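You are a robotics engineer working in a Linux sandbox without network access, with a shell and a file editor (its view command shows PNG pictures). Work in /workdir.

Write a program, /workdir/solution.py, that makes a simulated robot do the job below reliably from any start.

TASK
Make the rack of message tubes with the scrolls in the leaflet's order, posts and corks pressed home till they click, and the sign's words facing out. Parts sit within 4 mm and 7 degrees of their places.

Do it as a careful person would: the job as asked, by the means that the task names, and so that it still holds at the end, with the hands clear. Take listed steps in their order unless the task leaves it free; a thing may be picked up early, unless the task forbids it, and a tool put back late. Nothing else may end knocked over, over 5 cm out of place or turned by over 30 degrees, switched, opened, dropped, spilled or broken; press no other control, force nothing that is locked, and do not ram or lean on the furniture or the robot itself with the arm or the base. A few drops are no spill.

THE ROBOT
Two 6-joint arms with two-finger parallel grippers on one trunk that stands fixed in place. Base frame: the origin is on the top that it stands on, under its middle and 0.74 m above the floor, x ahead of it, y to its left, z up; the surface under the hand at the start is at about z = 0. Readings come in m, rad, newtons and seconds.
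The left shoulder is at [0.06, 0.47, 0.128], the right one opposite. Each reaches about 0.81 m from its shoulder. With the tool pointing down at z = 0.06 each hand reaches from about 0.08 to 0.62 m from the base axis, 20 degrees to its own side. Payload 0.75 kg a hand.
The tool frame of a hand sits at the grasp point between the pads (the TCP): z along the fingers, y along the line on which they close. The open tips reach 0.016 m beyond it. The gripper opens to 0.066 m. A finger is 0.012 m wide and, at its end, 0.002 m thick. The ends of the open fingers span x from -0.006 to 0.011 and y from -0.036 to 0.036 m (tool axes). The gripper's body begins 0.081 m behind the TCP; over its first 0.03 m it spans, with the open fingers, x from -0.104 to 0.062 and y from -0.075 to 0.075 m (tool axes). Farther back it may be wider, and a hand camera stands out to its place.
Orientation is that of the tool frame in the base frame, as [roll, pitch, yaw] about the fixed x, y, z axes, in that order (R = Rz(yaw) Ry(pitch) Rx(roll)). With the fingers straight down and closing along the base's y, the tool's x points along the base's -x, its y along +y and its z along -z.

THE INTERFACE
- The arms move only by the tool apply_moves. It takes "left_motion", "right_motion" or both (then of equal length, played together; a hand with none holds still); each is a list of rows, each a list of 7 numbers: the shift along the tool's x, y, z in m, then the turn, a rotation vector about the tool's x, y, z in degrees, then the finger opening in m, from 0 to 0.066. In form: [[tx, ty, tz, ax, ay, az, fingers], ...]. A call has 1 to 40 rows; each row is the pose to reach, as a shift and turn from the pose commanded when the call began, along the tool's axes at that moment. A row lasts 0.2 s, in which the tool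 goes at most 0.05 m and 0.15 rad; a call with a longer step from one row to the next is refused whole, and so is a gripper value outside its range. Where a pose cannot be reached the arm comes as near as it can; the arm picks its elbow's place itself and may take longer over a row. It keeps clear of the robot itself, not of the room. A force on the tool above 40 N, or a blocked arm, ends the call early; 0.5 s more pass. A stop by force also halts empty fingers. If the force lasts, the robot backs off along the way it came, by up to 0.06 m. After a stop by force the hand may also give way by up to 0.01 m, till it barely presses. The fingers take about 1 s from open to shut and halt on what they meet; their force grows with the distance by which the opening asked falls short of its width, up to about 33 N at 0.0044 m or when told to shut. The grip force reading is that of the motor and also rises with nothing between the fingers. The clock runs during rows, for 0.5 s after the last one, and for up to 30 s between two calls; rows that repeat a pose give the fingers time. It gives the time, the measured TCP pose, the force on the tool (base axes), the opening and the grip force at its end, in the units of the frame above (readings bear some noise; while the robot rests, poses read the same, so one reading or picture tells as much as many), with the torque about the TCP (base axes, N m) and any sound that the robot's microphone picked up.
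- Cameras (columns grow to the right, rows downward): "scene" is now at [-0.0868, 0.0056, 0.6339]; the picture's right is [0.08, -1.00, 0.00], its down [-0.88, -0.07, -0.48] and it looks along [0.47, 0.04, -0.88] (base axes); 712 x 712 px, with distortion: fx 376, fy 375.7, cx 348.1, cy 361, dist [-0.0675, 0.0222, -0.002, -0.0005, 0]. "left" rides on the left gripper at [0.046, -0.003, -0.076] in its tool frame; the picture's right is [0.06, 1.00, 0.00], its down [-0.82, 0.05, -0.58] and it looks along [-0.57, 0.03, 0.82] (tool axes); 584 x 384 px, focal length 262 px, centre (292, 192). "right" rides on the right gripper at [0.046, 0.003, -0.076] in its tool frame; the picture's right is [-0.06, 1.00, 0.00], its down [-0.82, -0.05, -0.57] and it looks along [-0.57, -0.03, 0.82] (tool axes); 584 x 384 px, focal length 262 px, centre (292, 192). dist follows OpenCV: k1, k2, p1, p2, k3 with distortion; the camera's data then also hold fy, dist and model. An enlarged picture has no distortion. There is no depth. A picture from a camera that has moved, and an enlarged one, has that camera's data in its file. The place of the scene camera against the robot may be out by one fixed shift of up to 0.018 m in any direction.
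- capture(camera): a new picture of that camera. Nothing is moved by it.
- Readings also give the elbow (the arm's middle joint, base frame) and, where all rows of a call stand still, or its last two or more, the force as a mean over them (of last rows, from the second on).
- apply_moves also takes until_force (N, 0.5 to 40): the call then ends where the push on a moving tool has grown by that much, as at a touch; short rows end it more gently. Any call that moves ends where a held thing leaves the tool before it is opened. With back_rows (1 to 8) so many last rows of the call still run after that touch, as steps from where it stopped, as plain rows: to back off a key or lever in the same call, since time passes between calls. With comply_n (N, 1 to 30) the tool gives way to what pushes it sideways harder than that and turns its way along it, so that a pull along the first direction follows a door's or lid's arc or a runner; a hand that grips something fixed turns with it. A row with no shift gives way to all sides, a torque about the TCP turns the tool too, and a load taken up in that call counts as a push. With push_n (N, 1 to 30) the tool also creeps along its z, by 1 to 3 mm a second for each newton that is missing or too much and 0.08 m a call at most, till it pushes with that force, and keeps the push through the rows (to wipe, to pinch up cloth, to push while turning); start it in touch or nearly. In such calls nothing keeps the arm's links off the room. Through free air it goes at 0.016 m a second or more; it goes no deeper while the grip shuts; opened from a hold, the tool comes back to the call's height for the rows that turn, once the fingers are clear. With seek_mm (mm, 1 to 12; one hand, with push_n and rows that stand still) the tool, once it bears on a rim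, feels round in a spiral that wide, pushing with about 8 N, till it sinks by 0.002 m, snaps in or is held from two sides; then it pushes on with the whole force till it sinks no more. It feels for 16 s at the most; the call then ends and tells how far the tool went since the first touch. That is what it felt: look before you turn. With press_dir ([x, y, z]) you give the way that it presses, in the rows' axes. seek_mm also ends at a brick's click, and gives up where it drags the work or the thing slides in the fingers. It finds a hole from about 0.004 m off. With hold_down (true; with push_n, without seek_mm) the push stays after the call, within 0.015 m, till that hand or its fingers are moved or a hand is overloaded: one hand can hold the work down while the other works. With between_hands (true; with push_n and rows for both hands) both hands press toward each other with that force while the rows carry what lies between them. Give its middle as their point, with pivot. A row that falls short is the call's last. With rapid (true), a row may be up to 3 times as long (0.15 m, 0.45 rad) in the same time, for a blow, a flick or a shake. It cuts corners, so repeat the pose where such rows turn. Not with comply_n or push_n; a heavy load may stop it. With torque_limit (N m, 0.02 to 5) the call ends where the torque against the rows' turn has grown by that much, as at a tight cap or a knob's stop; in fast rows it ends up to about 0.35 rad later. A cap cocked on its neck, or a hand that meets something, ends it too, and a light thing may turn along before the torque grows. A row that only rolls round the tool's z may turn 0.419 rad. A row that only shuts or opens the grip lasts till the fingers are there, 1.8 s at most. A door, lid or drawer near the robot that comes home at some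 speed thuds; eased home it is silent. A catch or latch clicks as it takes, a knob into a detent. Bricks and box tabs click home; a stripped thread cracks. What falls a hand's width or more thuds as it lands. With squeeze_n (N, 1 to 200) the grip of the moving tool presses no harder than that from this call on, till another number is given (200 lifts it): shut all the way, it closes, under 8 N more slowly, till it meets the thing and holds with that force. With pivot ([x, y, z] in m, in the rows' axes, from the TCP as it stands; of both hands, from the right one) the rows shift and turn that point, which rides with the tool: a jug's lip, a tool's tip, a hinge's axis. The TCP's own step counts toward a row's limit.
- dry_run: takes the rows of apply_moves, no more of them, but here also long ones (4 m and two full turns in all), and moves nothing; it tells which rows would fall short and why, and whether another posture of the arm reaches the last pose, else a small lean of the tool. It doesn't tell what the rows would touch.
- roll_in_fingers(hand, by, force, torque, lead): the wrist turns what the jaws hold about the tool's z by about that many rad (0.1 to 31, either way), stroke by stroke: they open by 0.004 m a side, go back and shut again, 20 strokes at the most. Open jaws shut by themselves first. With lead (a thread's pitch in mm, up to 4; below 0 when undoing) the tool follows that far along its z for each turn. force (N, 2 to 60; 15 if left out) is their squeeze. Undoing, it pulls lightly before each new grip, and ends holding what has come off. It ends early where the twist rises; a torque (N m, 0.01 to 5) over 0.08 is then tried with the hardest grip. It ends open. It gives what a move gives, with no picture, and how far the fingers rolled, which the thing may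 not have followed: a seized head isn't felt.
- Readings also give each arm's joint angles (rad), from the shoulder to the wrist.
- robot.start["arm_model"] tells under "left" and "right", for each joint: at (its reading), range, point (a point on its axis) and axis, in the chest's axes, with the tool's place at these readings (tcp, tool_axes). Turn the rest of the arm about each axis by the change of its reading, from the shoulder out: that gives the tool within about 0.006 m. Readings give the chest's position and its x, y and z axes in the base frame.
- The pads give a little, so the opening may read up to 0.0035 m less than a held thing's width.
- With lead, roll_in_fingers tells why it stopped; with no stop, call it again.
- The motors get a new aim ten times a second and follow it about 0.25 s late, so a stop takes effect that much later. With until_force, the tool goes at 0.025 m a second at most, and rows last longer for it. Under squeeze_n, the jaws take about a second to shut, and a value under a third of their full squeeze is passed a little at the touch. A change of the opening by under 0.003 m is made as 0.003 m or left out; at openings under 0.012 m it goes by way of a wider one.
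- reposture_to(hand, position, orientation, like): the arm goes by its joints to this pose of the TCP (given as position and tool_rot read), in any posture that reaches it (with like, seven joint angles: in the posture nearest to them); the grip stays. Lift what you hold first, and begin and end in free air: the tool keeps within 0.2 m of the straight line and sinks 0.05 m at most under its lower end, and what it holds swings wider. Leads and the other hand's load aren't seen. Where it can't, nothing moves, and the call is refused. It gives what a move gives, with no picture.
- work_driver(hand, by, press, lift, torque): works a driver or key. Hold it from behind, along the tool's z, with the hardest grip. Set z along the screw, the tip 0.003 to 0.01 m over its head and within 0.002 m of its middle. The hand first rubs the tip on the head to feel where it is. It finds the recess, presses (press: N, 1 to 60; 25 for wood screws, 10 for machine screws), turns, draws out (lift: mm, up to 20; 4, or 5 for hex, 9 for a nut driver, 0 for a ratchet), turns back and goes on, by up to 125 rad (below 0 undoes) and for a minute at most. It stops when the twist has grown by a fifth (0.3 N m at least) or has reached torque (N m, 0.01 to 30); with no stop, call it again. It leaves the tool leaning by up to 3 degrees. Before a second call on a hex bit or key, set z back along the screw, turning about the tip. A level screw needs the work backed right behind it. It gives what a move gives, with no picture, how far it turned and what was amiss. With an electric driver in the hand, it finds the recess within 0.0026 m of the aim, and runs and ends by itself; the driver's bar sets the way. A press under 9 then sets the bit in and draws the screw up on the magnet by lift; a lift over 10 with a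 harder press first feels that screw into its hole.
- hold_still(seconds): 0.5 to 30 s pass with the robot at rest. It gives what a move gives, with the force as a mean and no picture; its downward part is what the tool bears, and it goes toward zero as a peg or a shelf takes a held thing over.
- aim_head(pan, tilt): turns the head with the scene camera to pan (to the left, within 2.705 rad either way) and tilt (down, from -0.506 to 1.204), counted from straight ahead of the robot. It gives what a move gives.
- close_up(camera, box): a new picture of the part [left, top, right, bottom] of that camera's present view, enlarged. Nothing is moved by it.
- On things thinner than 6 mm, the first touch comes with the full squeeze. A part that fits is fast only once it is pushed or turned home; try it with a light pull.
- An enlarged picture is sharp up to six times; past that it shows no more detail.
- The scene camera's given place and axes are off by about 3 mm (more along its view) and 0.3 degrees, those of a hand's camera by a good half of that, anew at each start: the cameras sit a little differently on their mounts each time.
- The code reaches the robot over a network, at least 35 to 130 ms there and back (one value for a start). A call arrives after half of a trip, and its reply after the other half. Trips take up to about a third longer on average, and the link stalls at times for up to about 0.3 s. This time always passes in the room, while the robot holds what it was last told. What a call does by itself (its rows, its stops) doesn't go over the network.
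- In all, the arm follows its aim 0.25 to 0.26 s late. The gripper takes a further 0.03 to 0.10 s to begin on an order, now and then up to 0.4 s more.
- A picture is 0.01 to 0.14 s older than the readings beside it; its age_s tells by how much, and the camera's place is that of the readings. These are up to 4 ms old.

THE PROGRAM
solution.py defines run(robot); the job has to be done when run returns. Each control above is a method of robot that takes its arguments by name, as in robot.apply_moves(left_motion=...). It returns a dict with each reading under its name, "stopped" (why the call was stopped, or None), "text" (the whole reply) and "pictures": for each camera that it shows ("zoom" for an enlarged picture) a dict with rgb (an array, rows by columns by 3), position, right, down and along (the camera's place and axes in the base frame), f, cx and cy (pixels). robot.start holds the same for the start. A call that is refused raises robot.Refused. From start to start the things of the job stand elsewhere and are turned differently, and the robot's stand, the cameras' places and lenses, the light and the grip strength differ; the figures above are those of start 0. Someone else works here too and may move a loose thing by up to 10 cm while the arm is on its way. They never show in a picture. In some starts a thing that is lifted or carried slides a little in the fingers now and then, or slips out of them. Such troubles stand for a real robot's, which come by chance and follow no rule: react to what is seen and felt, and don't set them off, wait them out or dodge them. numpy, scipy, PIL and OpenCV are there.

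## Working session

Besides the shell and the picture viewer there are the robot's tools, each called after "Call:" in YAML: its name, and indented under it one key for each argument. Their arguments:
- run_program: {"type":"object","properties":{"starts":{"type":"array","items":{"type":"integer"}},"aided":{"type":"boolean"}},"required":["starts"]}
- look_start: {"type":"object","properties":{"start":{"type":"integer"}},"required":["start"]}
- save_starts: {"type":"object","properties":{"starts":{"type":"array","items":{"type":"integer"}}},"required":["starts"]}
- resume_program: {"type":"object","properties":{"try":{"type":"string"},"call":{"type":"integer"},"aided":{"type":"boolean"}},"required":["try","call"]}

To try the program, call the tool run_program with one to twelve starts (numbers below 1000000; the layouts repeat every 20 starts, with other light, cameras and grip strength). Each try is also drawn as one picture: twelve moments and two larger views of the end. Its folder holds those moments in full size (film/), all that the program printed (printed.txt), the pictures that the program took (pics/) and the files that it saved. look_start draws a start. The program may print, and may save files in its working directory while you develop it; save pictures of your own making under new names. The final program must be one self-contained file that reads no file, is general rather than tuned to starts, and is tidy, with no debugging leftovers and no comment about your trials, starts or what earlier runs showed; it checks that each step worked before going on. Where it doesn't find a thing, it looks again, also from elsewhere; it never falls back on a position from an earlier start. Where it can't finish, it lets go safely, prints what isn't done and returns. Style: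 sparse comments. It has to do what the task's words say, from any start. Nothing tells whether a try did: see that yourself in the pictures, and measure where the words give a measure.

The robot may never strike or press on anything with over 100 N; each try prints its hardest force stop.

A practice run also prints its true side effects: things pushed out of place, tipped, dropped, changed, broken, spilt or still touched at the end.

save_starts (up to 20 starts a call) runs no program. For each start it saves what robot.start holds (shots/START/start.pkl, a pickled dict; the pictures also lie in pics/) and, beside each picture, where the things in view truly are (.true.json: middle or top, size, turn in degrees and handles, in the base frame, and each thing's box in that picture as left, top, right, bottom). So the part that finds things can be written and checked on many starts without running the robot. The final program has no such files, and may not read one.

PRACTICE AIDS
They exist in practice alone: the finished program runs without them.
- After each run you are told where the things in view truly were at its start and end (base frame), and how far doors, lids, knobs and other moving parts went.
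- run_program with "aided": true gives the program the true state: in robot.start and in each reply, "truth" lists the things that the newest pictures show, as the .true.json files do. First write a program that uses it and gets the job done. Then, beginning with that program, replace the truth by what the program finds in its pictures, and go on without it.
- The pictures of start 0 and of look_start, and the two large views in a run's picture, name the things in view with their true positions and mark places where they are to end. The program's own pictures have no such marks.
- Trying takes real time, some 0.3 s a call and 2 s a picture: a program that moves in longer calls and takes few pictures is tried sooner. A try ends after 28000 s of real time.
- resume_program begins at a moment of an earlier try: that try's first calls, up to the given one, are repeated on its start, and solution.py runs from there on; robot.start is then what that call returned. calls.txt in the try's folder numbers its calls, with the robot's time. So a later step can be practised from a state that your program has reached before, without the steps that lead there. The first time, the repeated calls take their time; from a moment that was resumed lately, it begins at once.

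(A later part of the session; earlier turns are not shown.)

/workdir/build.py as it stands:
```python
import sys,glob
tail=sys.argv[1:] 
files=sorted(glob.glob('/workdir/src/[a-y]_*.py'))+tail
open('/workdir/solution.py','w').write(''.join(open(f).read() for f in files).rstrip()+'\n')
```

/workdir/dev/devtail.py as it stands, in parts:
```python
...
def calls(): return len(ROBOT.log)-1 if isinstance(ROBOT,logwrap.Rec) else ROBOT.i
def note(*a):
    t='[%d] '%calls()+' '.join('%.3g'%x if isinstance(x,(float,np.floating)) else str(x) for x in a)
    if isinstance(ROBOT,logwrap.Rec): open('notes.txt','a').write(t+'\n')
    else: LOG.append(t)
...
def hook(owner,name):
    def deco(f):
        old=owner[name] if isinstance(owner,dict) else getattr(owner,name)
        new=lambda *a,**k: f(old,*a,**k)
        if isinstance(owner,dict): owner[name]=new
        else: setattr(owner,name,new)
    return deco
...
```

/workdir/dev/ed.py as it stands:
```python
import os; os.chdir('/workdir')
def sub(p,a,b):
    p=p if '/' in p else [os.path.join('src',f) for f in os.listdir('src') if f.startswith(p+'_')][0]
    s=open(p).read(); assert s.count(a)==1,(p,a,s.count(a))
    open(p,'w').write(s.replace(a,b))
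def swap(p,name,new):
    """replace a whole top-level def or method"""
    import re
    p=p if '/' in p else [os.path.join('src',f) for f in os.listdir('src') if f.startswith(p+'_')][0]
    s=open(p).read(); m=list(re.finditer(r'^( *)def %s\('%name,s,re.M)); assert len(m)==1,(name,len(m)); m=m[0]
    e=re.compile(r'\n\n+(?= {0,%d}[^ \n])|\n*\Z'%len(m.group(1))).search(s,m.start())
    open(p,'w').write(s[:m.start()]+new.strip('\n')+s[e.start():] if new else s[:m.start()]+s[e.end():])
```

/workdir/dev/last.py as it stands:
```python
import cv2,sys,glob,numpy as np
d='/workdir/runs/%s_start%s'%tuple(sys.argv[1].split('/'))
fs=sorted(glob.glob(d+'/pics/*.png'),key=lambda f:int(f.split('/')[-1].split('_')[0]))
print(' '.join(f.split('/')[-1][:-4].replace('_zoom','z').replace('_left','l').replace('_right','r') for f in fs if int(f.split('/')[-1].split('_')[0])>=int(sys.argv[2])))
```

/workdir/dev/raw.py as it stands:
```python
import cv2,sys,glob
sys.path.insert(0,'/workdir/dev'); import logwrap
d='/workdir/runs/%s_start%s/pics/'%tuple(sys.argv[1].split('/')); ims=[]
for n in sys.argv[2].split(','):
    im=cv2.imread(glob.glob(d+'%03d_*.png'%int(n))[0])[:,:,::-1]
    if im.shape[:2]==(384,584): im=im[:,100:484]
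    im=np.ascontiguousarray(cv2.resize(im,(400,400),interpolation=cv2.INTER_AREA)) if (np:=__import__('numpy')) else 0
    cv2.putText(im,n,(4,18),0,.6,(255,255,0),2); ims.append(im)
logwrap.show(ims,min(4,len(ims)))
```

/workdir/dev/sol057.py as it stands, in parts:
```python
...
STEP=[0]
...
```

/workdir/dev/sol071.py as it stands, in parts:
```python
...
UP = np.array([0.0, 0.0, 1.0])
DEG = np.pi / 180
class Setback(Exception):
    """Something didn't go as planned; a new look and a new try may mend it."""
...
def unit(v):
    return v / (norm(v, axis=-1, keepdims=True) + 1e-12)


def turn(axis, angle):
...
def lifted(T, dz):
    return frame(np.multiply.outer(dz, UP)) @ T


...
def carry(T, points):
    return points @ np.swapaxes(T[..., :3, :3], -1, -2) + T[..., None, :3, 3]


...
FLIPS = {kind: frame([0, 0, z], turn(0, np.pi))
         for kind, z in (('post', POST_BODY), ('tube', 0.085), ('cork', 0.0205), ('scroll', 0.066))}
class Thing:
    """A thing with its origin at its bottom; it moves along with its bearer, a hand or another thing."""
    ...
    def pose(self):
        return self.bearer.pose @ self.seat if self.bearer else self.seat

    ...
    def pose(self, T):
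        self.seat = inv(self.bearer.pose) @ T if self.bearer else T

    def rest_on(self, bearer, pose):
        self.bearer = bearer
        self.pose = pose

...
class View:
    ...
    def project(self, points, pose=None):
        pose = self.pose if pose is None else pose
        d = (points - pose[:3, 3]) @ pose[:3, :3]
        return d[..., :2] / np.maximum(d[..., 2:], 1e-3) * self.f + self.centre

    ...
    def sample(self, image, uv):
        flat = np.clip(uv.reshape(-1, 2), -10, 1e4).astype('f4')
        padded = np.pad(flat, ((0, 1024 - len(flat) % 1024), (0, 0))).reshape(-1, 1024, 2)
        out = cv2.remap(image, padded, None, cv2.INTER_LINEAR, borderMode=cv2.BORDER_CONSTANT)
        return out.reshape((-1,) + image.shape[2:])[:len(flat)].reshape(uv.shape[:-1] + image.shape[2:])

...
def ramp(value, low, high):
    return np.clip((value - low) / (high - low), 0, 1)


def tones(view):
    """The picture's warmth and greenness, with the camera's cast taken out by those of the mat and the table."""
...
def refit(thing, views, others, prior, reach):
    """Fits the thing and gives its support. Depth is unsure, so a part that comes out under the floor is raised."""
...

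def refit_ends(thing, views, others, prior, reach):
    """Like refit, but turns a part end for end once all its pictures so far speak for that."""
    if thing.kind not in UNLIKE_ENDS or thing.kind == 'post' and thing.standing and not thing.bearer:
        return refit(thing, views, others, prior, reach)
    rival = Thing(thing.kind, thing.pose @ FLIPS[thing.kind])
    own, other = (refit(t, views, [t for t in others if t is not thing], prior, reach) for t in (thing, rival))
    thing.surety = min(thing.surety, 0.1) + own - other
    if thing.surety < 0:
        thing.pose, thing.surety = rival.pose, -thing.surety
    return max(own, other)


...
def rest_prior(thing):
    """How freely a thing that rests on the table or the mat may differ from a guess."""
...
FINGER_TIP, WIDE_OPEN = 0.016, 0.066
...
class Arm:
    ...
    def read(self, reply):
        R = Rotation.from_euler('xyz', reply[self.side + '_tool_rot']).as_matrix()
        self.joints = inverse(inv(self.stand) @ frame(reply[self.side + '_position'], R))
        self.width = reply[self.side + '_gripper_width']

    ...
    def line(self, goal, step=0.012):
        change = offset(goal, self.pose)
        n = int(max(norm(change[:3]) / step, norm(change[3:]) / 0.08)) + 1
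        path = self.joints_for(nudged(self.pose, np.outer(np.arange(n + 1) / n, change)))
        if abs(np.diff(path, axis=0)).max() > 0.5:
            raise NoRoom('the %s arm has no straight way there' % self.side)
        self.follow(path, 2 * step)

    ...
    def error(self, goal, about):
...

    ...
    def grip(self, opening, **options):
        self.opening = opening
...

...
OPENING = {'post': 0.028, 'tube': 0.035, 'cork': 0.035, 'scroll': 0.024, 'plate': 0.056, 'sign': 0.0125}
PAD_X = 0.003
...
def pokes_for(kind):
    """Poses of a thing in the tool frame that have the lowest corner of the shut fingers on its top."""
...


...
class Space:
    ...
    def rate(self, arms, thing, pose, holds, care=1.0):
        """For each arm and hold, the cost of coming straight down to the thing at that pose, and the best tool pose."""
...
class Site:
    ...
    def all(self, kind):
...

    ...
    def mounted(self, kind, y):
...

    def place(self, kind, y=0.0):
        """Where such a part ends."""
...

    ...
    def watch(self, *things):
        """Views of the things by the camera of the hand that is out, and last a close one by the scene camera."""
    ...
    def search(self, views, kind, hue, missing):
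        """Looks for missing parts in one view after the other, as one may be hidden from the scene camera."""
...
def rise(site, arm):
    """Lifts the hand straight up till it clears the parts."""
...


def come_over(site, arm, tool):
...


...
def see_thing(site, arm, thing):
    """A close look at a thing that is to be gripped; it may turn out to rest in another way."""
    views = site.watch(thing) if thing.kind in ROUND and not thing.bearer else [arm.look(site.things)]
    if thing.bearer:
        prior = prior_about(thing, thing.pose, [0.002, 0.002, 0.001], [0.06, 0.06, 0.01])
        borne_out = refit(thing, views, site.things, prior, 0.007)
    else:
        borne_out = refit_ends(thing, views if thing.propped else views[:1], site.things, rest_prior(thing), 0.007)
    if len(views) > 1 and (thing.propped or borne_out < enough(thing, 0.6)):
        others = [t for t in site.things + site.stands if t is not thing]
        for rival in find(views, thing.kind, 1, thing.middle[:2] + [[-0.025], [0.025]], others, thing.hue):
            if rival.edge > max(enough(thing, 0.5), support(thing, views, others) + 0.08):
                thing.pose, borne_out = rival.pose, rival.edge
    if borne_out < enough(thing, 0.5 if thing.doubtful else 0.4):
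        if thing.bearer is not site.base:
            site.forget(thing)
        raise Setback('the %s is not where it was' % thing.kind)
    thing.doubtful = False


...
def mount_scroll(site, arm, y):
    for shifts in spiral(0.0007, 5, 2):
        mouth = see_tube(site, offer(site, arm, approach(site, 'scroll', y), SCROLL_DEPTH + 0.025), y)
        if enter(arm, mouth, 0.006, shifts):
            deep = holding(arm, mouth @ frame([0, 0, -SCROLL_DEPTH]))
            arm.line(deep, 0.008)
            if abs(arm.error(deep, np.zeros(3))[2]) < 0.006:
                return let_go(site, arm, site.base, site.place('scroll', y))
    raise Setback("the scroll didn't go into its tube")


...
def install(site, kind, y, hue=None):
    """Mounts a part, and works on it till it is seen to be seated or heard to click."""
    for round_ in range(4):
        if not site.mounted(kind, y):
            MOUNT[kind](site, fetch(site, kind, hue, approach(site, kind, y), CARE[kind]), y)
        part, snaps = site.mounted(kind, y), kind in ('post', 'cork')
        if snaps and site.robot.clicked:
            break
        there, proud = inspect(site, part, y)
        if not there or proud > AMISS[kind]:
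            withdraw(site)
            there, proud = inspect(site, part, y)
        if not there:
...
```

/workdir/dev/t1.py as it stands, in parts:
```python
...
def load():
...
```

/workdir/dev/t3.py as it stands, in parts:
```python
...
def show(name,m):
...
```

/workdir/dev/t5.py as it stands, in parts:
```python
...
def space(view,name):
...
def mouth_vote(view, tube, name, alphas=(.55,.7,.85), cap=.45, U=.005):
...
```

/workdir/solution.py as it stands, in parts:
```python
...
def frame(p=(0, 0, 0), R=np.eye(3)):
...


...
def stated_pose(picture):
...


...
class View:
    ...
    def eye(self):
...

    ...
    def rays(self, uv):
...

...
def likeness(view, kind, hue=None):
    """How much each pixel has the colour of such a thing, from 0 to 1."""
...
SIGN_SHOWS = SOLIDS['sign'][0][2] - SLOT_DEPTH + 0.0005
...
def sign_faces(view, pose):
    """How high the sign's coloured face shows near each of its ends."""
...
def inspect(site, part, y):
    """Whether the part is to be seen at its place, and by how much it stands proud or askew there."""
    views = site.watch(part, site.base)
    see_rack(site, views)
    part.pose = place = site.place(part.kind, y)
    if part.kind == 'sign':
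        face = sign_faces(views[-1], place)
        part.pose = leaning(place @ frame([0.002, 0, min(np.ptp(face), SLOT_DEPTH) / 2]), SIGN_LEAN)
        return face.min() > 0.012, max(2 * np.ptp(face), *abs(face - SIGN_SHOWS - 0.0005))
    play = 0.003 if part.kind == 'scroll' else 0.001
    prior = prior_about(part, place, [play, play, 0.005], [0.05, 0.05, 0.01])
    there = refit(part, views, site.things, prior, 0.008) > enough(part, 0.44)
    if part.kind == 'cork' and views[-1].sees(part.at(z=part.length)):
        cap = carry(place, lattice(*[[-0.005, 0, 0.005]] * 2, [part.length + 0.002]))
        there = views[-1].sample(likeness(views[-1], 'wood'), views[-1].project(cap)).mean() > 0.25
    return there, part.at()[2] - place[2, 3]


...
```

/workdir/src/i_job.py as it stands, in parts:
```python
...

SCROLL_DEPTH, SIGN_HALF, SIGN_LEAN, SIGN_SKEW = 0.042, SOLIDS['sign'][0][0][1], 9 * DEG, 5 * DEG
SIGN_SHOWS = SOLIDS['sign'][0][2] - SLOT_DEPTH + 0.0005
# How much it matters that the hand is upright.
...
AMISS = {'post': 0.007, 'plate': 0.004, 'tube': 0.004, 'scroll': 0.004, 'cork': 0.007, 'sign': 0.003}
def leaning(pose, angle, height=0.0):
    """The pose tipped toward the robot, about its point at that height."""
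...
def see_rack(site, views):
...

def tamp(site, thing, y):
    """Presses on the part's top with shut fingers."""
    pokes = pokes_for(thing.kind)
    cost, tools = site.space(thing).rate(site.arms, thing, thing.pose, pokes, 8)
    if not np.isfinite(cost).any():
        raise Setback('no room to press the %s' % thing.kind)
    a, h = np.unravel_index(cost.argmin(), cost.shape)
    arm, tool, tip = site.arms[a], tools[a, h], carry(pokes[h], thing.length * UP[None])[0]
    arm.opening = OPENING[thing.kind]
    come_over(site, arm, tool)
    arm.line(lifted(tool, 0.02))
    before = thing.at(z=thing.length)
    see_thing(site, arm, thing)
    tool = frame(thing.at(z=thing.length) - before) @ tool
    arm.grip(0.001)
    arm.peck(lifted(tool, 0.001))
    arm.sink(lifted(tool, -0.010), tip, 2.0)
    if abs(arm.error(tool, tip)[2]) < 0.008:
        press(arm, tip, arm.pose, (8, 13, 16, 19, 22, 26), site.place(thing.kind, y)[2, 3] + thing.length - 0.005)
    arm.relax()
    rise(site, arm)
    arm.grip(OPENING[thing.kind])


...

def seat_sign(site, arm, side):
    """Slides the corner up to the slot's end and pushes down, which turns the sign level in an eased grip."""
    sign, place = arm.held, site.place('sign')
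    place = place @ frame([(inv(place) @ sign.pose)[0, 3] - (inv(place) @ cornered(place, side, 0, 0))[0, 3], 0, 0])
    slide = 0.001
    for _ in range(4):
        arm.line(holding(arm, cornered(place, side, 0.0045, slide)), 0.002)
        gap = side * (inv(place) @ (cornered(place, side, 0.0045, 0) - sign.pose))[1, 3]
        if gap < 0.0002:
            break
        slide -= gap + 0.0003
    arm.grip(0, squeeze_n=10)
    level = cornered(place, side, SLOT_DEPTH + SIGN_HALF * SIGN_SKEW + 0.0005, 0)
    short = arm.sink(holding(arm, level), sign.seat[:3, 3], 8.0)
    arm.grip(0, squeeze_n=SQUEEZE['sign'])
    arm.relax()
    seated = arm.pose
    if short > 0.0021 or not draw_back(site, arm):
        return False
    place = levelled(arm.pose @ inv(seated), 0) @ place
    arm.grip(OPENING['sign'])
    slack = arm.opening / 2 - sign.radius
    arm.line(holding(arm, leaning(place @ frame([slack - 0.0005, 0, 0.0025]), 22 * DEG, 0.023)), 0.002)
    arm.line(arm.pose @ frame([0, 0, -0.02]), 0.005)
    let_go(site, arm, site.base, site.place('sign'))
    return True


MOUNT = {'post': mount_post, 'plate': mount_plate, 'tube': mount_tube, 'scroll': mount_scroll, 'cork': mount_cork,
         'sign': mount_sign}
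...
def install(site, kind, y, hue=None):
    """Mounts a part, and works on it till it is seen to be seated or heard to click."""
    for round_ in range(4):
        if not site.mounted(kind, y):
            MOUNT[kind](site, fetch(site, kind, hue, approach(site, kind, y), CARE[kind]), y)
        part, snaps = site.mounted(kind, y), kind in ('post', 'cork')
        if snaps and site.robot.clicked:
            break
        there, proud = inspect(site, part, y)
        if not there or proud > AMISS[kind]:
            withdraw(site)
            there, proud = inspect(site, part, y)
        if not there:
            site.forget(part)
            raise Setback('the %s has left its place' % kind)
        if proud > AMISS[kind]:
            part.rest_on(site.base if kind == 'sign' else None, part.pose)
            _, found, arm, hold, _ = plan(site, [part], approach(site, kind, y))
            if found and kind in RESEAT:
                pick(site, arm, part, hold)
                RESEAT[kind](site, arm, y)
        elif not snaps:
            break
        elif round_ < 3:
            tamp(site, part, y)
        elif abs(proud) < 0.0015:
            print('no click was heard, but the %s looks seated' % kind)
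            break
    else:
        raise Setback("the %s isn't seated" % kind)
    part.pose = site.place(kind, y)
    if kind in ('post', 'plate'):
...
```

View /workdir/v/a.png

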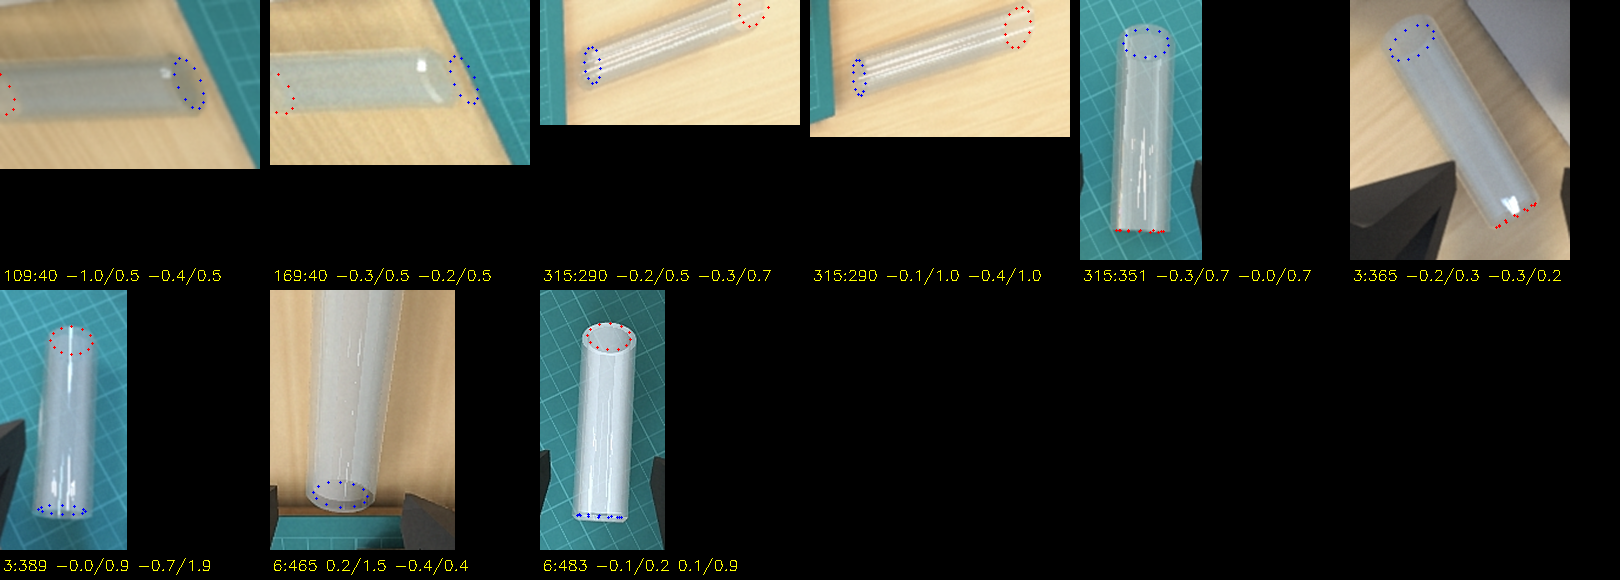

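```bash
cd /workdir && cat > dev/t7.py <<'E'
exec(open('/workdir/dev/t1.py').read().split("if __name__")[0])
import collections
def mouth_shows(view, tube, A=(0.55, 0.7, 0.85), need=.9):
    """Over 0 where the picture has a lying tube's open end at its top: the ground shows more clearly through that."""
    z = np.arange(-0.035, tube.length + 0.035, 0.001)
    spine = carry(tube.pose, np.outer(z, UP))
    side = np.cross(unit(spine - view.eye), tube.pose[:3, 2])
    sine = norm(side, axis=1)
    uv = view.project(spine[:, None] + np.r_[-16, -5:6:2.5, 16][:, None] / 1000 * unit(side)[:, None])
    tone, free = view.sample(tones(view), uv), (view.sample(view.free, uv) > 0.9).all(1)
    if free[(z > -0.005) & (z < tube.length + 0.005)].mean() < need:
        return 0.0
    haze = norm(np.median(tone[:, 1:-1], 1, keepdims=True) - tone[:, [0, -1]], axis=2)
    haze /= np.median(haze[abs(z - tube.length / 2) < 0.025], 0) + 1e-6
    weight = free * sine * ramp(np.ptp(haze, axis=1), 0.5, 0.2)
    # Seen aslant, an end is an ellipse that reaches so far along the tube.
    ellipse, z = 0.011 * np.sqrt(sine ** -2 - 1), z - np.arange(-0.015, 0.0151, 0.001)[:, None]
    glass = ramp(tube.length / 2 + ellipse - abs(z - tube.length / 2), -0.001, 0.001)
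    mouths = ramp(ellipse - abs(z - np.array([[[tube.length]], [[0]]])), 0, 0.002)
    models = glass * (1 - np.multiply.outer(1-np.array(A), mouths))
    own, other = (np.minimum(abs(haze.mean(1) - models), 0.45) ** 2 @ weight).min((0, 2))
    return other - own
R=[r for r in load() if r['lying'] and r['ctx'] in('see','survey')]
Ev=collections.defaultdict(list)
for r in R: Ev[r['run'],r['call'],r['id'],r['ctx']].append(r)
E=[]
for k,rs in Ev.items():
    t=rs[0]['t']; vs=[r['v'] for r in rs] if k[3]=='survey' else [rs[0]['v']]
    a,b=Thing('tube',t.pose.copy()),Thing('tube',t.pose@FLIPS['tube'])
    own,other=(refit(x,vs,[],rest_prior(x),.004) for x in (a,b)); E.append((k,own-other,vs,a,b))
for A in ((.55,.7,.85),(.55,.65,.75,.85,.93)):
  for need in (0.5,.75,.9):
    print(A,need)
    for ctx in ('see','survey'):
        X=np.array([(e,sum(mouth_shows(v,a,A,need) for v in vs),-sum(mouth_shows(v,b,A,need) for v in vs)) for k,e,vs,a,b in E if k[3]==ctx])
        c=X[:,0]+.1*X[:,1:].min(1); print('  ',ctx,'veil',np.sort(X[:,1:].min(1))[:5].round(2),np.median(X[:,1]).round(2),'both',np.sort(c)[:8].round(2),np.median(c).round(2))
for k,e,vs,a,b in E:
    m=sum(mouth_shows(v,a,need=.75) for v in vs)
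    if e+.1*m<.03: print(k[0],k[1],k[3],round(e,2),round(m,2))
E
python3 dev/t7.py
```

```text
(0.55, 0.7, 0.85) 0.5
   see veil [-0.42 -0.18 -0.1  -0.09 -0.07] 0.72 both [-0.05 -0.04 -0.04  0.    0.01  0.03  0.03  0.03] 0.11
   survey veil [-0.83 -0.08 -0.    0.11  0.64] 2.68 both [-0.07  0.01  0.01  0.02  0.08  0.1   0.12  0.15] 0.29
(0.55, 0.7, 0.85) 0.75
   see veil [-0.42 -0.18 -0.1  -0.09 -0.07] 0.72 both [-0.05 -0.04 -0.04  0.    0.01  0.03  0.03  0.03] 0.11
   survey veil [-0.5  -0.08 -0.    0.11  0.23] 2.68 both [-0.04  0.01  0.01  0.02  0.05  0.08  0.1   0.12] 0.29
(0.55, 0.7, 0.85) 0.9
   see veil [-0.42 -0.1  -0.09 -0.07 -0.05] 0.72 both [-0.05 -0.04 -0.02  0.    0.01  0.03  0.03  0.03] 0.11
   survey veil [-0.08 -0.    0.11  0.23  0.46] 2.68 both [0.01 0.01 0.02 0.04 0.08 0.08 0.1  0.12] 0.29
(0.55, 0.65, 0.75, 0.85, 0.93) 0.5
   see veil [-0.47 -0.18 -0.1  -0.09 -0.08] 0.62 both [-0.05 -0.04 -0.04  0.    0.01  0.03  0.03  0.03] 0.1
   survey veil [-0.83 -0.1  -0.    0.14  0.49] 2.62 both [-0.07  0.01  0.01  0.02  0.06  0.1   0.12  0.15] 0.27
(0.55, 0.65, 0.75, 0.85, 0.93) 0.75
   see veil [-0.47 -0.18 -0.1  -0.09 -0.08] 0.62 both [-0.05 -0.04 -0.04  0.    0.01  0.03  0.03  0.03] 0.1
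   survey veil [-0.46 -0.1  -0.    0.14  0.23] 2.62 both [-0.03  0.01  0.01  0.02  0.05  0.06  0.1   0.12] 0.27
(0.55, 0.65, 0.75, 0.85, 0.93) 0.9
   see veil [-0.47 -0.1  -0.09 -0.08 -0.06] 0.62 both [-0.05 -0.04 -0.02  0.    0.01  0.03  0.03  0.03] 0.1
   survey veil [-0.1  -0.    0.14  0.25  0.46] 2.69 both [0.01 0.01 0.02 0.04 0.06 0.08 0.1  0.12] 0.27
057_start109 40 survey 0.01 -0.5
057_start149 40 survey 0.02 -0.08
073_start315 295 see -0.09 0.92
074_start3 360 survey 0.01 0.0
074_start3 365 see -0.02 -0.18
074_start3 389 see -0.05 0.05
/074_start37 249 see -0.06 0.2
074_start6 483 see 0.01 -0.03
074_start9 40 survey 0.01 0.11
```

```bash
cd /workdir && python3 - <<'E'
exec(open('/workdir/dev/ed.py').read())
sub('d','''def refit_ends(thing''','''def mouth_vote(view, tube):
    """Over 0 where a lying tube's top is its open end, through which the ground shows more clearly."""
    z = np.arange(-0.035, tube.length + 0.035, 0.001)
    spine = carry(tube.pose, np.outer(z, UP))
    side = np.cross(unit(spine - view.eye), tube.pose[:3, 2])
    sine = norm(side, axis=1)
    uv = view.project(spine[:, None] + np.r_[-0.016, -0.005:0.006:0.0025, 0.016][:, None] * unit(side)[:, None])
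    tone, free = view.sample(tones(view), uv), (view.sample(view.free, uv) > 0.9).all(1)
    if free[abs(z - tube.length / 2) < tube.length / 2 + 0.005].mean() < 0.9:
        return 0.0
    haze = norm(np.median(tone[:, 1:-1], 1, keepdims=True) - tone[:, [0, -1]], axis=2)
    haze /= np.median(haze[abs(z - tube.length / 2) < 0.025], 0) + 1e-6
    weight = free * sine * ramp(np.ptp(haze, axis=1), 0.5, 0.2)
    # Each end shows as an ellipse that reaches so far along the tube; the tube itself may lie a little shifted.
    ellipse, z = 0.011 * np.sqrt(abs(sine ** -2 - 1)), z - np.arange(-0.015, 0.0151, 0.001)[:, None]
    glass = ramp(tube.length / 2 + ellipse - abs(z - tube.length / 2), -0.001, 0.001)
    mouths = np.array([ramp(ellipse - abs(z - end), 0, 0.002) for end in (tube.length, 0)])
    models = glass * (1 - np.multiply.outer([0.15, 0.3, 0.45], mouths))
    own, other = (np.minimum(abs(haze.mean(1) - models), 0.45) ** 2 @ weight).min((0, 2))
    return other - own


def refit_ends(thing''')
sub('d','''    thing.surety = min(thing.surety, 0.1) + own - other
''','''    vote = own - other
    if thing.kind == 'tube' and thing.lying:
        vote = 0.5 * vote + 0.1 * sum(mouth_vote(view, thing) for view in views)
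    thing.surety = min(thing.surety, 0.1) + vote
''')
sub('h','''                thing.pose, borne_out = rival.pose, rival.edge
''','''                axis, thing.pose, borne_out = thing.pose[:3, 2], rival.pose, rival.edge
                if thing.kind == 'tube' and thing.lying:
                    thing.surety = min(thing.surety, 0.1) * axis @ thing.pose[:3, 2]
                    refit_ends(thing, views, others, rest_prior(thing), 0.002)
''')
sub('i','''    raise Setback("the scroll didn't go into its tube")
''','''    site.mounted('tube', y).rest_on(None, site.place('tube', y) @ FLIPS['tube'])
    raise Setback("the scroll didn't go into its tube, which may be upside down")
''')
sub('i','''    for round_ in range(4):
        if not site.mounted(kind, y):
''','''    if kind == 'scroll' and not site.mounted('tube', y):
        install(site, 'tube', y)
    for round_ in range(4):
        if not site.mounted(kind, y):
''')
E
cat > dev/fliptail.py <<'E'
@hook(G,'refit_ends')
def _(old,t,views,others,prior,reach):
    if t.kind!='tube' or STEP[0]>10 or not (t.lying or hasattr(t,'forced')): return old(t,views,others,prior,reach)
    if not hasattr(t,'forced'):
        old(t,views,others,prior,reach); t.forced=1; t.pose=t.pose@FLIPS['tube']; note('FORCED FLIP')
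    return refit(t,views,others,prior,reach)
E
cat runs/072_start311/printed.txt; python3 dev/last.py 072/311 660
```

```text
setback: the sign didn't go into its slot
setback: the sign isn't seated
setback: the sign isn't seated
setback: the sign isn't seated
setback: the sign isn't seated
setback: the sign isn't seated
not done: too many setbacks; still to mount: 1 x sign
664r 665z 673r 674z 688r 689z 692r 703r 711r 713z 719r 720z 726r 727z 733r 734z 740r 741z 757r 758z 764r 765z 771r 772z 778r 779z 797r 798z 800r 801z 803r 804z 807r 808z 814r 815z 821r 822z 831z 832z 833z 836l 839l 842l 845l 848l 852r 855r 858r 861r 864r 867r 868z 883r 884z 891r 892z 898z 899z 900z 901z 902z 903z 904z 905z 906z 907z 910l 913l 916l 919l 923r 927r 930r 933r 934r 935z 941z 942z 943z 944z 945z 946z 947z 948z 949z 950z 953l 956l 959l 962l 965l 969r 972r 975r 979r 982r 983r 984z 989z 990z 991z 992z 993z 994z 995z 996z 997z 998z 1001l 1004l 1007l 1010l 1013l 1017r 1020r 1023r 1026r 1029r 1030r 1031z 1036z 1037z 1038z 1039z 1041z 1042z 1043z 1044z 1045z 1046z 1049l 1052l 1055l 1058l 1062r 1065r 1068r 1071r 1072r 1073z 1078z 1079z 1080z 1081z 1082z 1083z 1084z
```

```bash
cd /workdir && python3 dev/raw.py 072/311 720,727,741,758,779,798,801,804,808,822,868,884,892,898,899,900
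```

```text
(no output)
```

View /workdir/v/a.png

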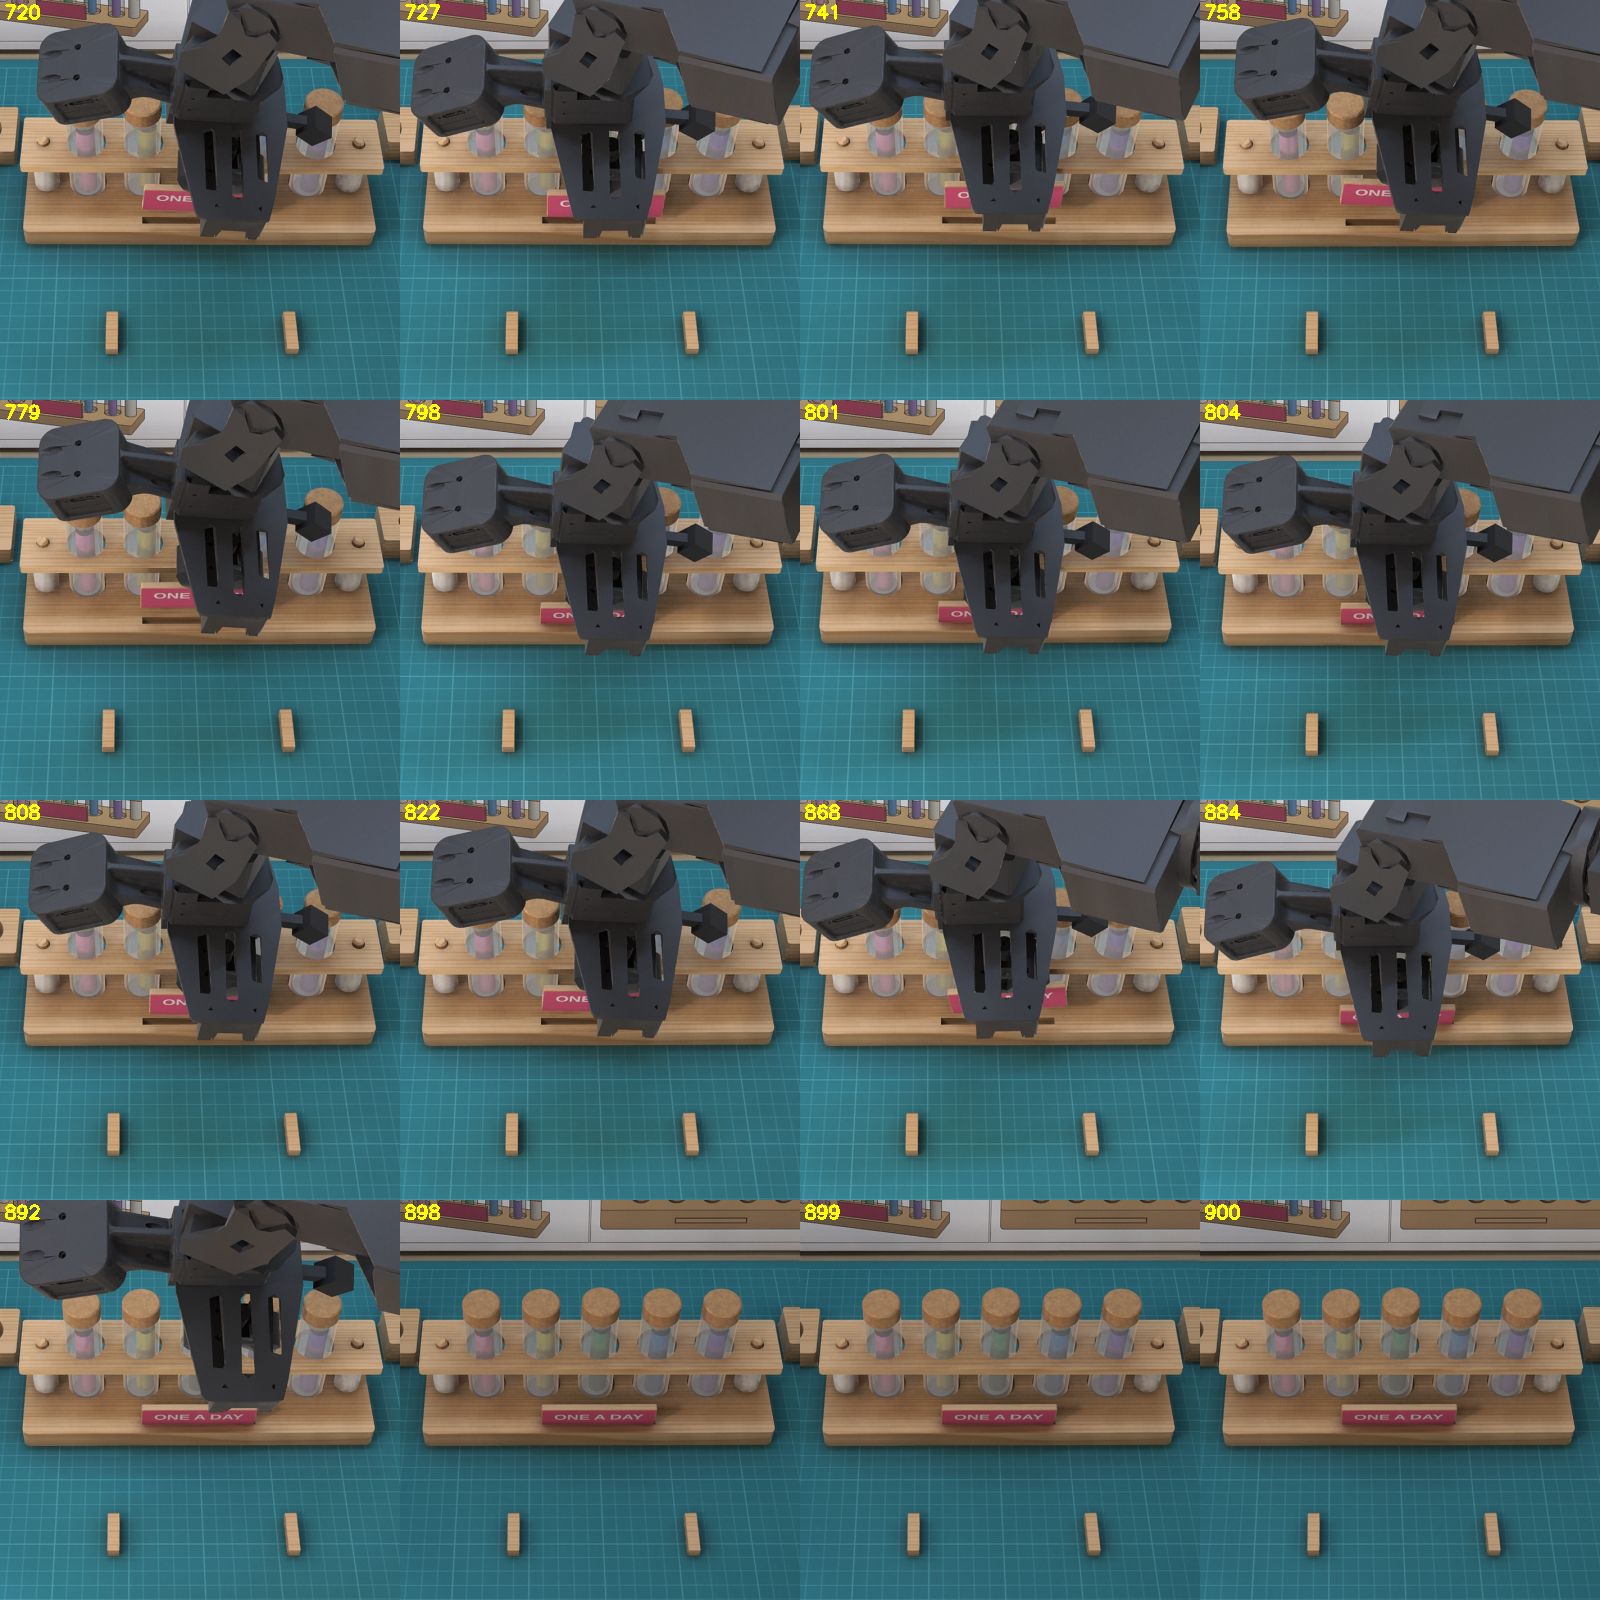

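```bash
cd /workdir && python3 - <<'E'
import glob,re,numpy as np
rows=[];looks=[]
for f in sorted(glob.glob('/workdir/runs/0[5-7]*/notes.txt')):
    T=open(f).read(); L=T.split('\n')
    for i,l in enumerate(L):
        if 'INSPECT sign' in l and 'faces' in L[i-1]:
            rows.append((f[14:26],*[float(x) for x in re.search(r'faces \[(.*?)\]',L[i-1]).group(1).split()]))
    if 'ENTER sign' in T: looks.append(T.count('ENTER sign'))
a=np.array([r[1:] for r in rows]); print(len(a)); print(np.sort(a.mean(1)).round(1)); print(np.sort(np.ptp(a,axis=1)).round(1)); print(np.bincount(looks))
E
```

```text
25
[15.4 17.1 22.  22.2 23.1 24.2 24.4 24.5 24.7 24.8 24.8 25.  25.  25.
 25.  25.  25.  25.1 25.1 25.2 25.2 25.2 25.2 25.3 25.5]
[ 0.   0.   0.   0.   0.   0.1  0.1  0.1  0.1  0.1  0.2  0.2  0.2  0.3
  0.3  0.3  0.3  0.9  1.   2.   4.   5.3  6.  16.8 18.4]
[ 0 39  8  4  1  4]
```

```bash
cd /workdir && python3 - <<'E'
exec(open('/workdir/dev/ed.py').read())
sub('i','''        return face.min() > 0.012, max(2 * np.ptp(face), *abs(face - SIGN_SHOWS - 0.0005))
''','''        # The slot lets it lean a little toward the camera, which shortens the face.
        return face.min() > 0.012, max(2 * np.ptp(face), face.max() - SIGN_SHOWS, (SIGN_SHOWS - face.min()) / 2)
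''')
E
python3 build.py && python3 - <<'E'
import json
exec(open('/workdir/solution.py').read())
for n in (898,899,900,1080,1084):
    p=json.load(open('/workdir/runs/072_start311/pics/%d_zoom.json'%n)); p['rgb']=cv2.imread('/workdir/runs/072_start311/pics/%d_zoom.png'%n)[:,:,::-1].copy()
    v=View(p,stated_pose(p)); like=likeness(v,'sign'); r,c=np.nonzero(like[330:]>.5); mid=np.array([(c.min()+c.max())/2,r.mean()+330]); ray=v.rays(mid); P=v.eye+ray*(0.038-v.eye[2])/ray[2]
    print(n,sign_faces(v,frame(P+[.0025,0,-.018]))*1e3,np.degrees(np.arctan2(-ray[2],ray[0])))
E
python3 build.py dev/devtail.py dev/fliptail.py
```

```text
898 [18.528225 18.340124] 55.6202740152563
899 [18.550137 18.372557] 55.620105336710985
900 [18.565348 18.389534] 55.62015969491526
1080 [18.559366 18.361694] 55.62007721334946
1084 [18.501072 18.384598] 55.62036159787544
```

```bash
cd /workdir && ls runs/072_start311 runs/072_start311/film; python3 - <<'E'
import json,sys,glob
exec(open('/workdir/dev/sol071.py').read())
sys.path.insert(0,'dev'); import logwrap
ims=[]
last=sorted(glob.glob('runs/073_start311/pics/*_zoom.png'),key=lambda f:int(f.split('/')[-1].split('_')[0]))[-1]
for f in ('runs/072_start311/pics/900_zoom.png',last):
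    p=json.load(open(f[:-3]+'json')); p['rgb']=cv2.imread(f)[:,:,::-1].copy(); v=View(p,stated_pose(p)); like=likeness(v,'sign')
    ims+=[cv2.resize(a[330:450,220:490],None,fx=3,fy=3,interpolation=cv2.INTER_CUBIC) for a in (p['rgb'],np.dstack([(like*255).astype('u1')]*3))]
logwrap.show(ims,2)
E
```

```text
runs/072_start311:
calls.txt
film
film.png
pics
printed.txt
solution.py

runs/072_start311/film:
00_0s.png
01_37s.png
02_100s.png
03_143s.png
04_230s.png
05_322s.png
06_488s.png
07_678s.png
08_841s.png
09_984s.png
10_1212s.png
11_1392s.png
```

View /workdir/v/a.png

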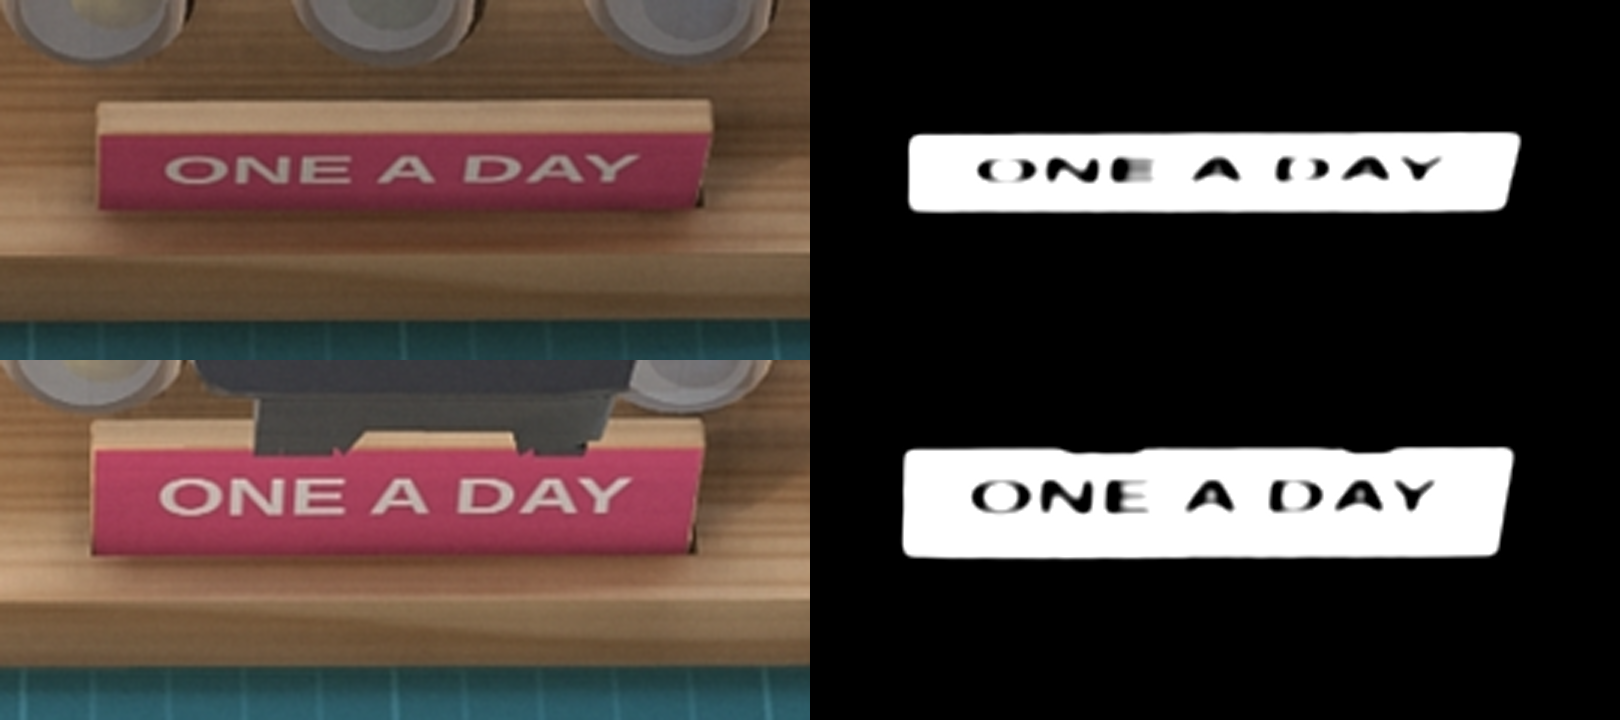

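View /workdir/runs/072_start311/film.png

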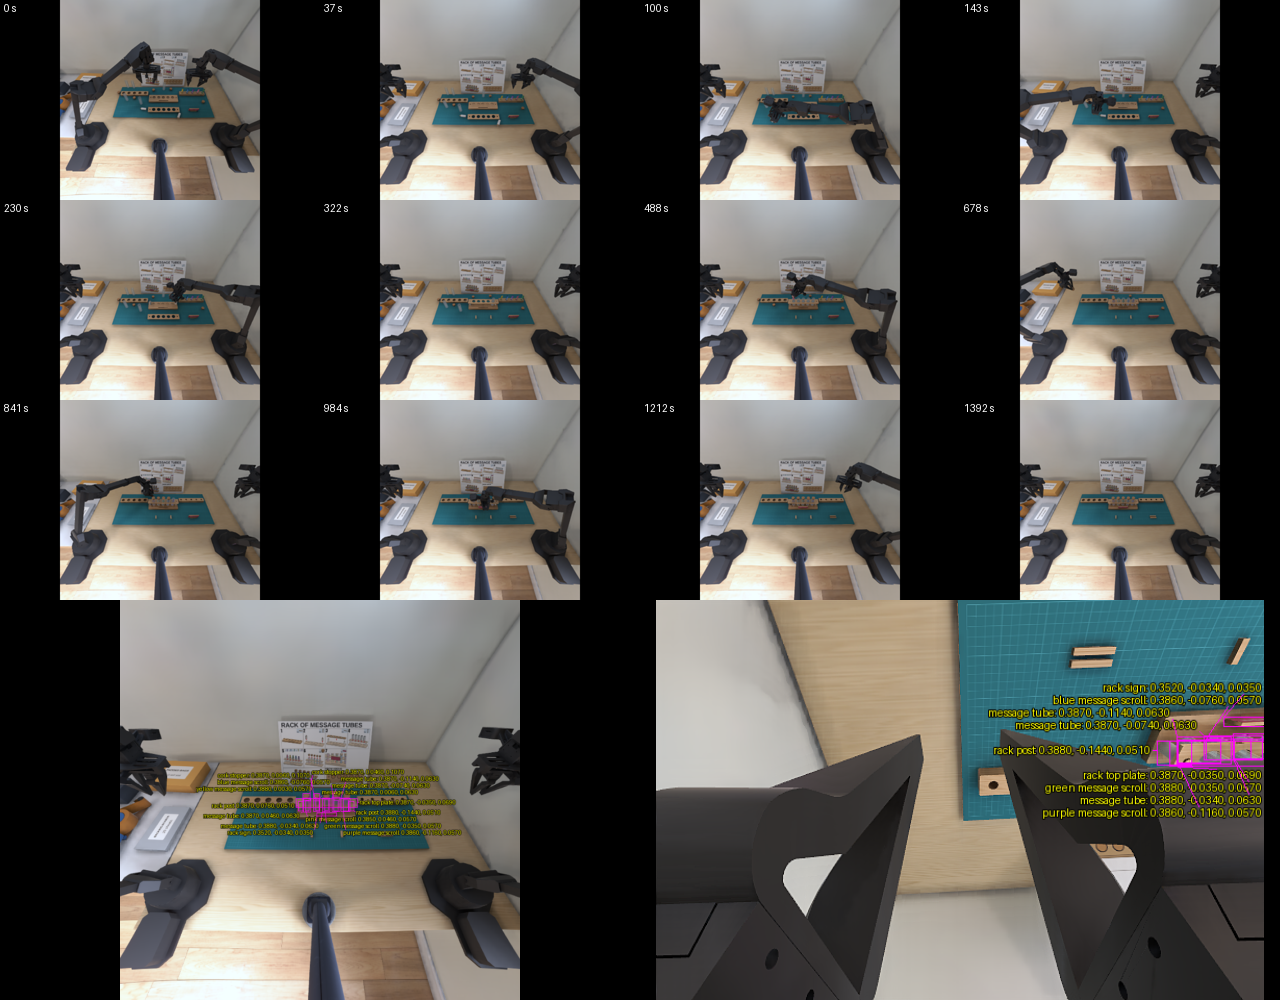

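```bash
cd /workdir && python3 - <<'E'
exec(open('/workdir/dev/ed.py').read())
sub('i','''        # The slot lets it lean a little toward the camera, which shortens the face.
        return face.min() > 0.012, max(2 * np.ptp(face), face.max() - SIGN_SHOWS, (SIGN_SHOWS - face.min()) / 2)
''','''        # A sign that leans toward the camera looks sunken.
        return face.min() > 0.012, max(2 * np.ptp(face), face.mean() - SIGN_SHOWS - 0.0005, key=abs)
''')
sub('i','''        if not there or proud > AMISS[kind]:
            withdraw''','''        if not there or abs(proud) > AMISS[kind]:
            withdraw''')
sub('i','''        elif not snaps:
            break
''','''        elif kind == 'sign' and proud < -AMISS[kind]:
            right_sign(site, part, 0.0005 * round_)
        elif not snaps:
            break
''')
sub('i','''def tamp(site, thing, y):
    """Presses on the part's top with shut fingers."""
    pokes = pokes_for(thing.kind)
    cost, tools = site.space(thing).rate(site.arms, thing, thing.pose, pokes, 8)
    if not np.isfinite(cost).any():
        raise Setback('no room to press the %s' % thing.kind)
    a, h = np.unravel_index(cost.argmin(), cost.shape)
    arm, tool, tip = site.arms[a], tools[a, h], carry(pokes[h], thing.length * UP[None])[0]
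    arm.opening = OPENING[thing.kind]
    come_over(site, arm, tool)
    arm.line(lifted(tool, 0.02))
''','''def poise(site, thing, pokes):
    """Brings a hand to just above the best of these poses of the thing in the tool frame; gives arm, tool and pose."""
    cost, tools = site.space(thing).rate(site.arms, thing, thing.pose, pokes, 8)
    if not np.isfinite(cost).any():
        raise Setback('no room to push the %s' % thing.kind)
    a, h = np.unravel_index(cost.argmin(), cost.shape)
    arm, tool = site.arms[a], tools[a, h]
    arm.opening = OPENING[thing.kind]
    come_over(site, arm, tool)
    arm.line(lifted(tool, 0.02))
    return arm, tool, pokes[h]


def tamp(site, thing, y):
    """Presses on the part's top with shut fingers."""
    arm, tool, poke = poise(site, thing, pokes_for(thing.kind))
    tip = carry(poke, thing.length * UP[None])[0]
''')
sub('i','''MOUNT = {''','''def right_sign(site, sign, beyond):
    """Pushes the leaning sign upright by its face, with shut fingers."""
    sign.pose = site.place('sign')
    tips = leaning(frame([-0.0145, 0, 0.025]), CLEAR_LEAN)
    fingers = frame([PAD_X, 0, FINGER_TIP], turn(0, np.pi) @ turn(2, np.array([1, -1]) * np.pi / 2))
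    arm, _, poke = poise(site, sign, fingers @ inv(tips))
    see_rack(site, site.watch(site.base))
    arm.grip(0.001)
    for ahead in (0, 0.01 + beyond, 0):
        arm.line(sign.pose @ frame([ahead, 0, 0]) @ inv(poke), 0.003)
    rise(site, arm)
    arm.grip(OPENING['sign'])


MOUNT = {''')
sub('i','''22 * DEG, 0.023)''','''CLEAR_LEAN, 0.023)''')
sub('i','''SIGN_SHOWS = ''','''# At this lean the far side of the fingers is upright, and clear of the plate.
CLEAR_LEAN = 22 * DEG
SIGN_SHOWS = ''')
E
cat > dev/leantail.py <<'E'
import inspect as _i
_src=open('/workdir/src/i_job.py').read(); _src=_src[_src.index('def seat_sign'):_src.index('def right_sign')].replace('slack - 0.0005','-slack - 0.0035').replace('CLEAR_LEAN','SIGN_LEAN')
exec(_src)
@hook(G,'right_sign')
def _(old,site,sign,b):
    note('RIGHT'); old(site,sign,b)
@hook(Arm,'line')
def _(old,s,goal,*a):
    old(s,goal,*a)
    if a==(0.003,): note('  line',-s.error(goal,np.array([PAD_X,0,FINGER_TIP]))*1e3)
E
python3 build.py dev/devtail.py dev/leantail.py; ls runs/073_start311/state20* runs/073_start315/state20* runs/070_start26[0-4]/state20*; cat dev/force.old | head -20
```

```text
runs/070_start260/state20_831.pkl
runs/070_start261/state20_1079.pkl
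runs/070_start262/state20_864.pkl
runs/070_start263/state20_959.pkl
runs/070_start264/state20_957.pkl
runs/073_start311/state20_644.pkl
runs/073_start315/state20_729.pkl
import glob
global SITE
site=SITE=logwrap.loads(open(glob.glob('/workdir/runs/067_start246/state11_*')[0],'rb').read(),G); site.robot.robot=robot; STEP[0]=11
for arm in site.arms: arm.read(robot.start); arm.reset()
site.forget([t for t in site.all('scroll') if t.hue==site.hues[1]][0])
site.survey()
persist(site,*list(steps(site))[11])
persist(site,*list(steps(site))[12])
retire(site)
```

```bash
cd /workdir && ls /workdir/runs/073_start311/state20* /workdir/runs/073_start315/state20* /workdir/runs/070_start260/state20* /workdir/runs/070_start262/state20* > dev/resume.txt; sed -n 643,646p runs/073_start311/calls.txt | cut -c1-100; python3 - <<'E'
import pickle
for d,n in (('073_start311',644),('073_start315',729),('070_start260',831),('070_start262',864)):
    L=pickle.load(open('/workdir/runs/%s/log.pkl'%d,'rb')); t=L[n][2].get('t'); print(d,n,L[n][0],t,[l[:40] for l in open('/workdir/runs/%s/calls.txt'%d).read().split('\n')[n-2:n+2]])
E
```

```text
643 905.2 s apply_moves
644 907.0 s apply_moves
645 909.1 s apply_moves
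646 911.4 s apply_moves
073_start311 644 apply_moves 907.0 ['643 905.2 s apply_moves', '644 907.0 s apply_moves', '645 909.1 s apply_moves', '646 911.4 s apply_moves']
073_start315 729 apply_moves 1102.2 ['728 1101.0 s apply_moves', '729 1102.2 s apply_moves', '730 1104.4 s apply_moves', '731 1106.6 s apply_moves']
070_start260 831 apply_moves 1171.1 ['830 1169.9 s apply_moves', '831 1171.1 s apply_moves', '832 1173.2 s apply_moves', '833 1175.3 s apply_moves']
070_start262 864 apply_moves 1314.3 ['863 1313.0 s apply_moves', '864 1314.3 s apply_moves', '865 1316.4 s apply_moves', '866 1318.7 s apply_moves']
```

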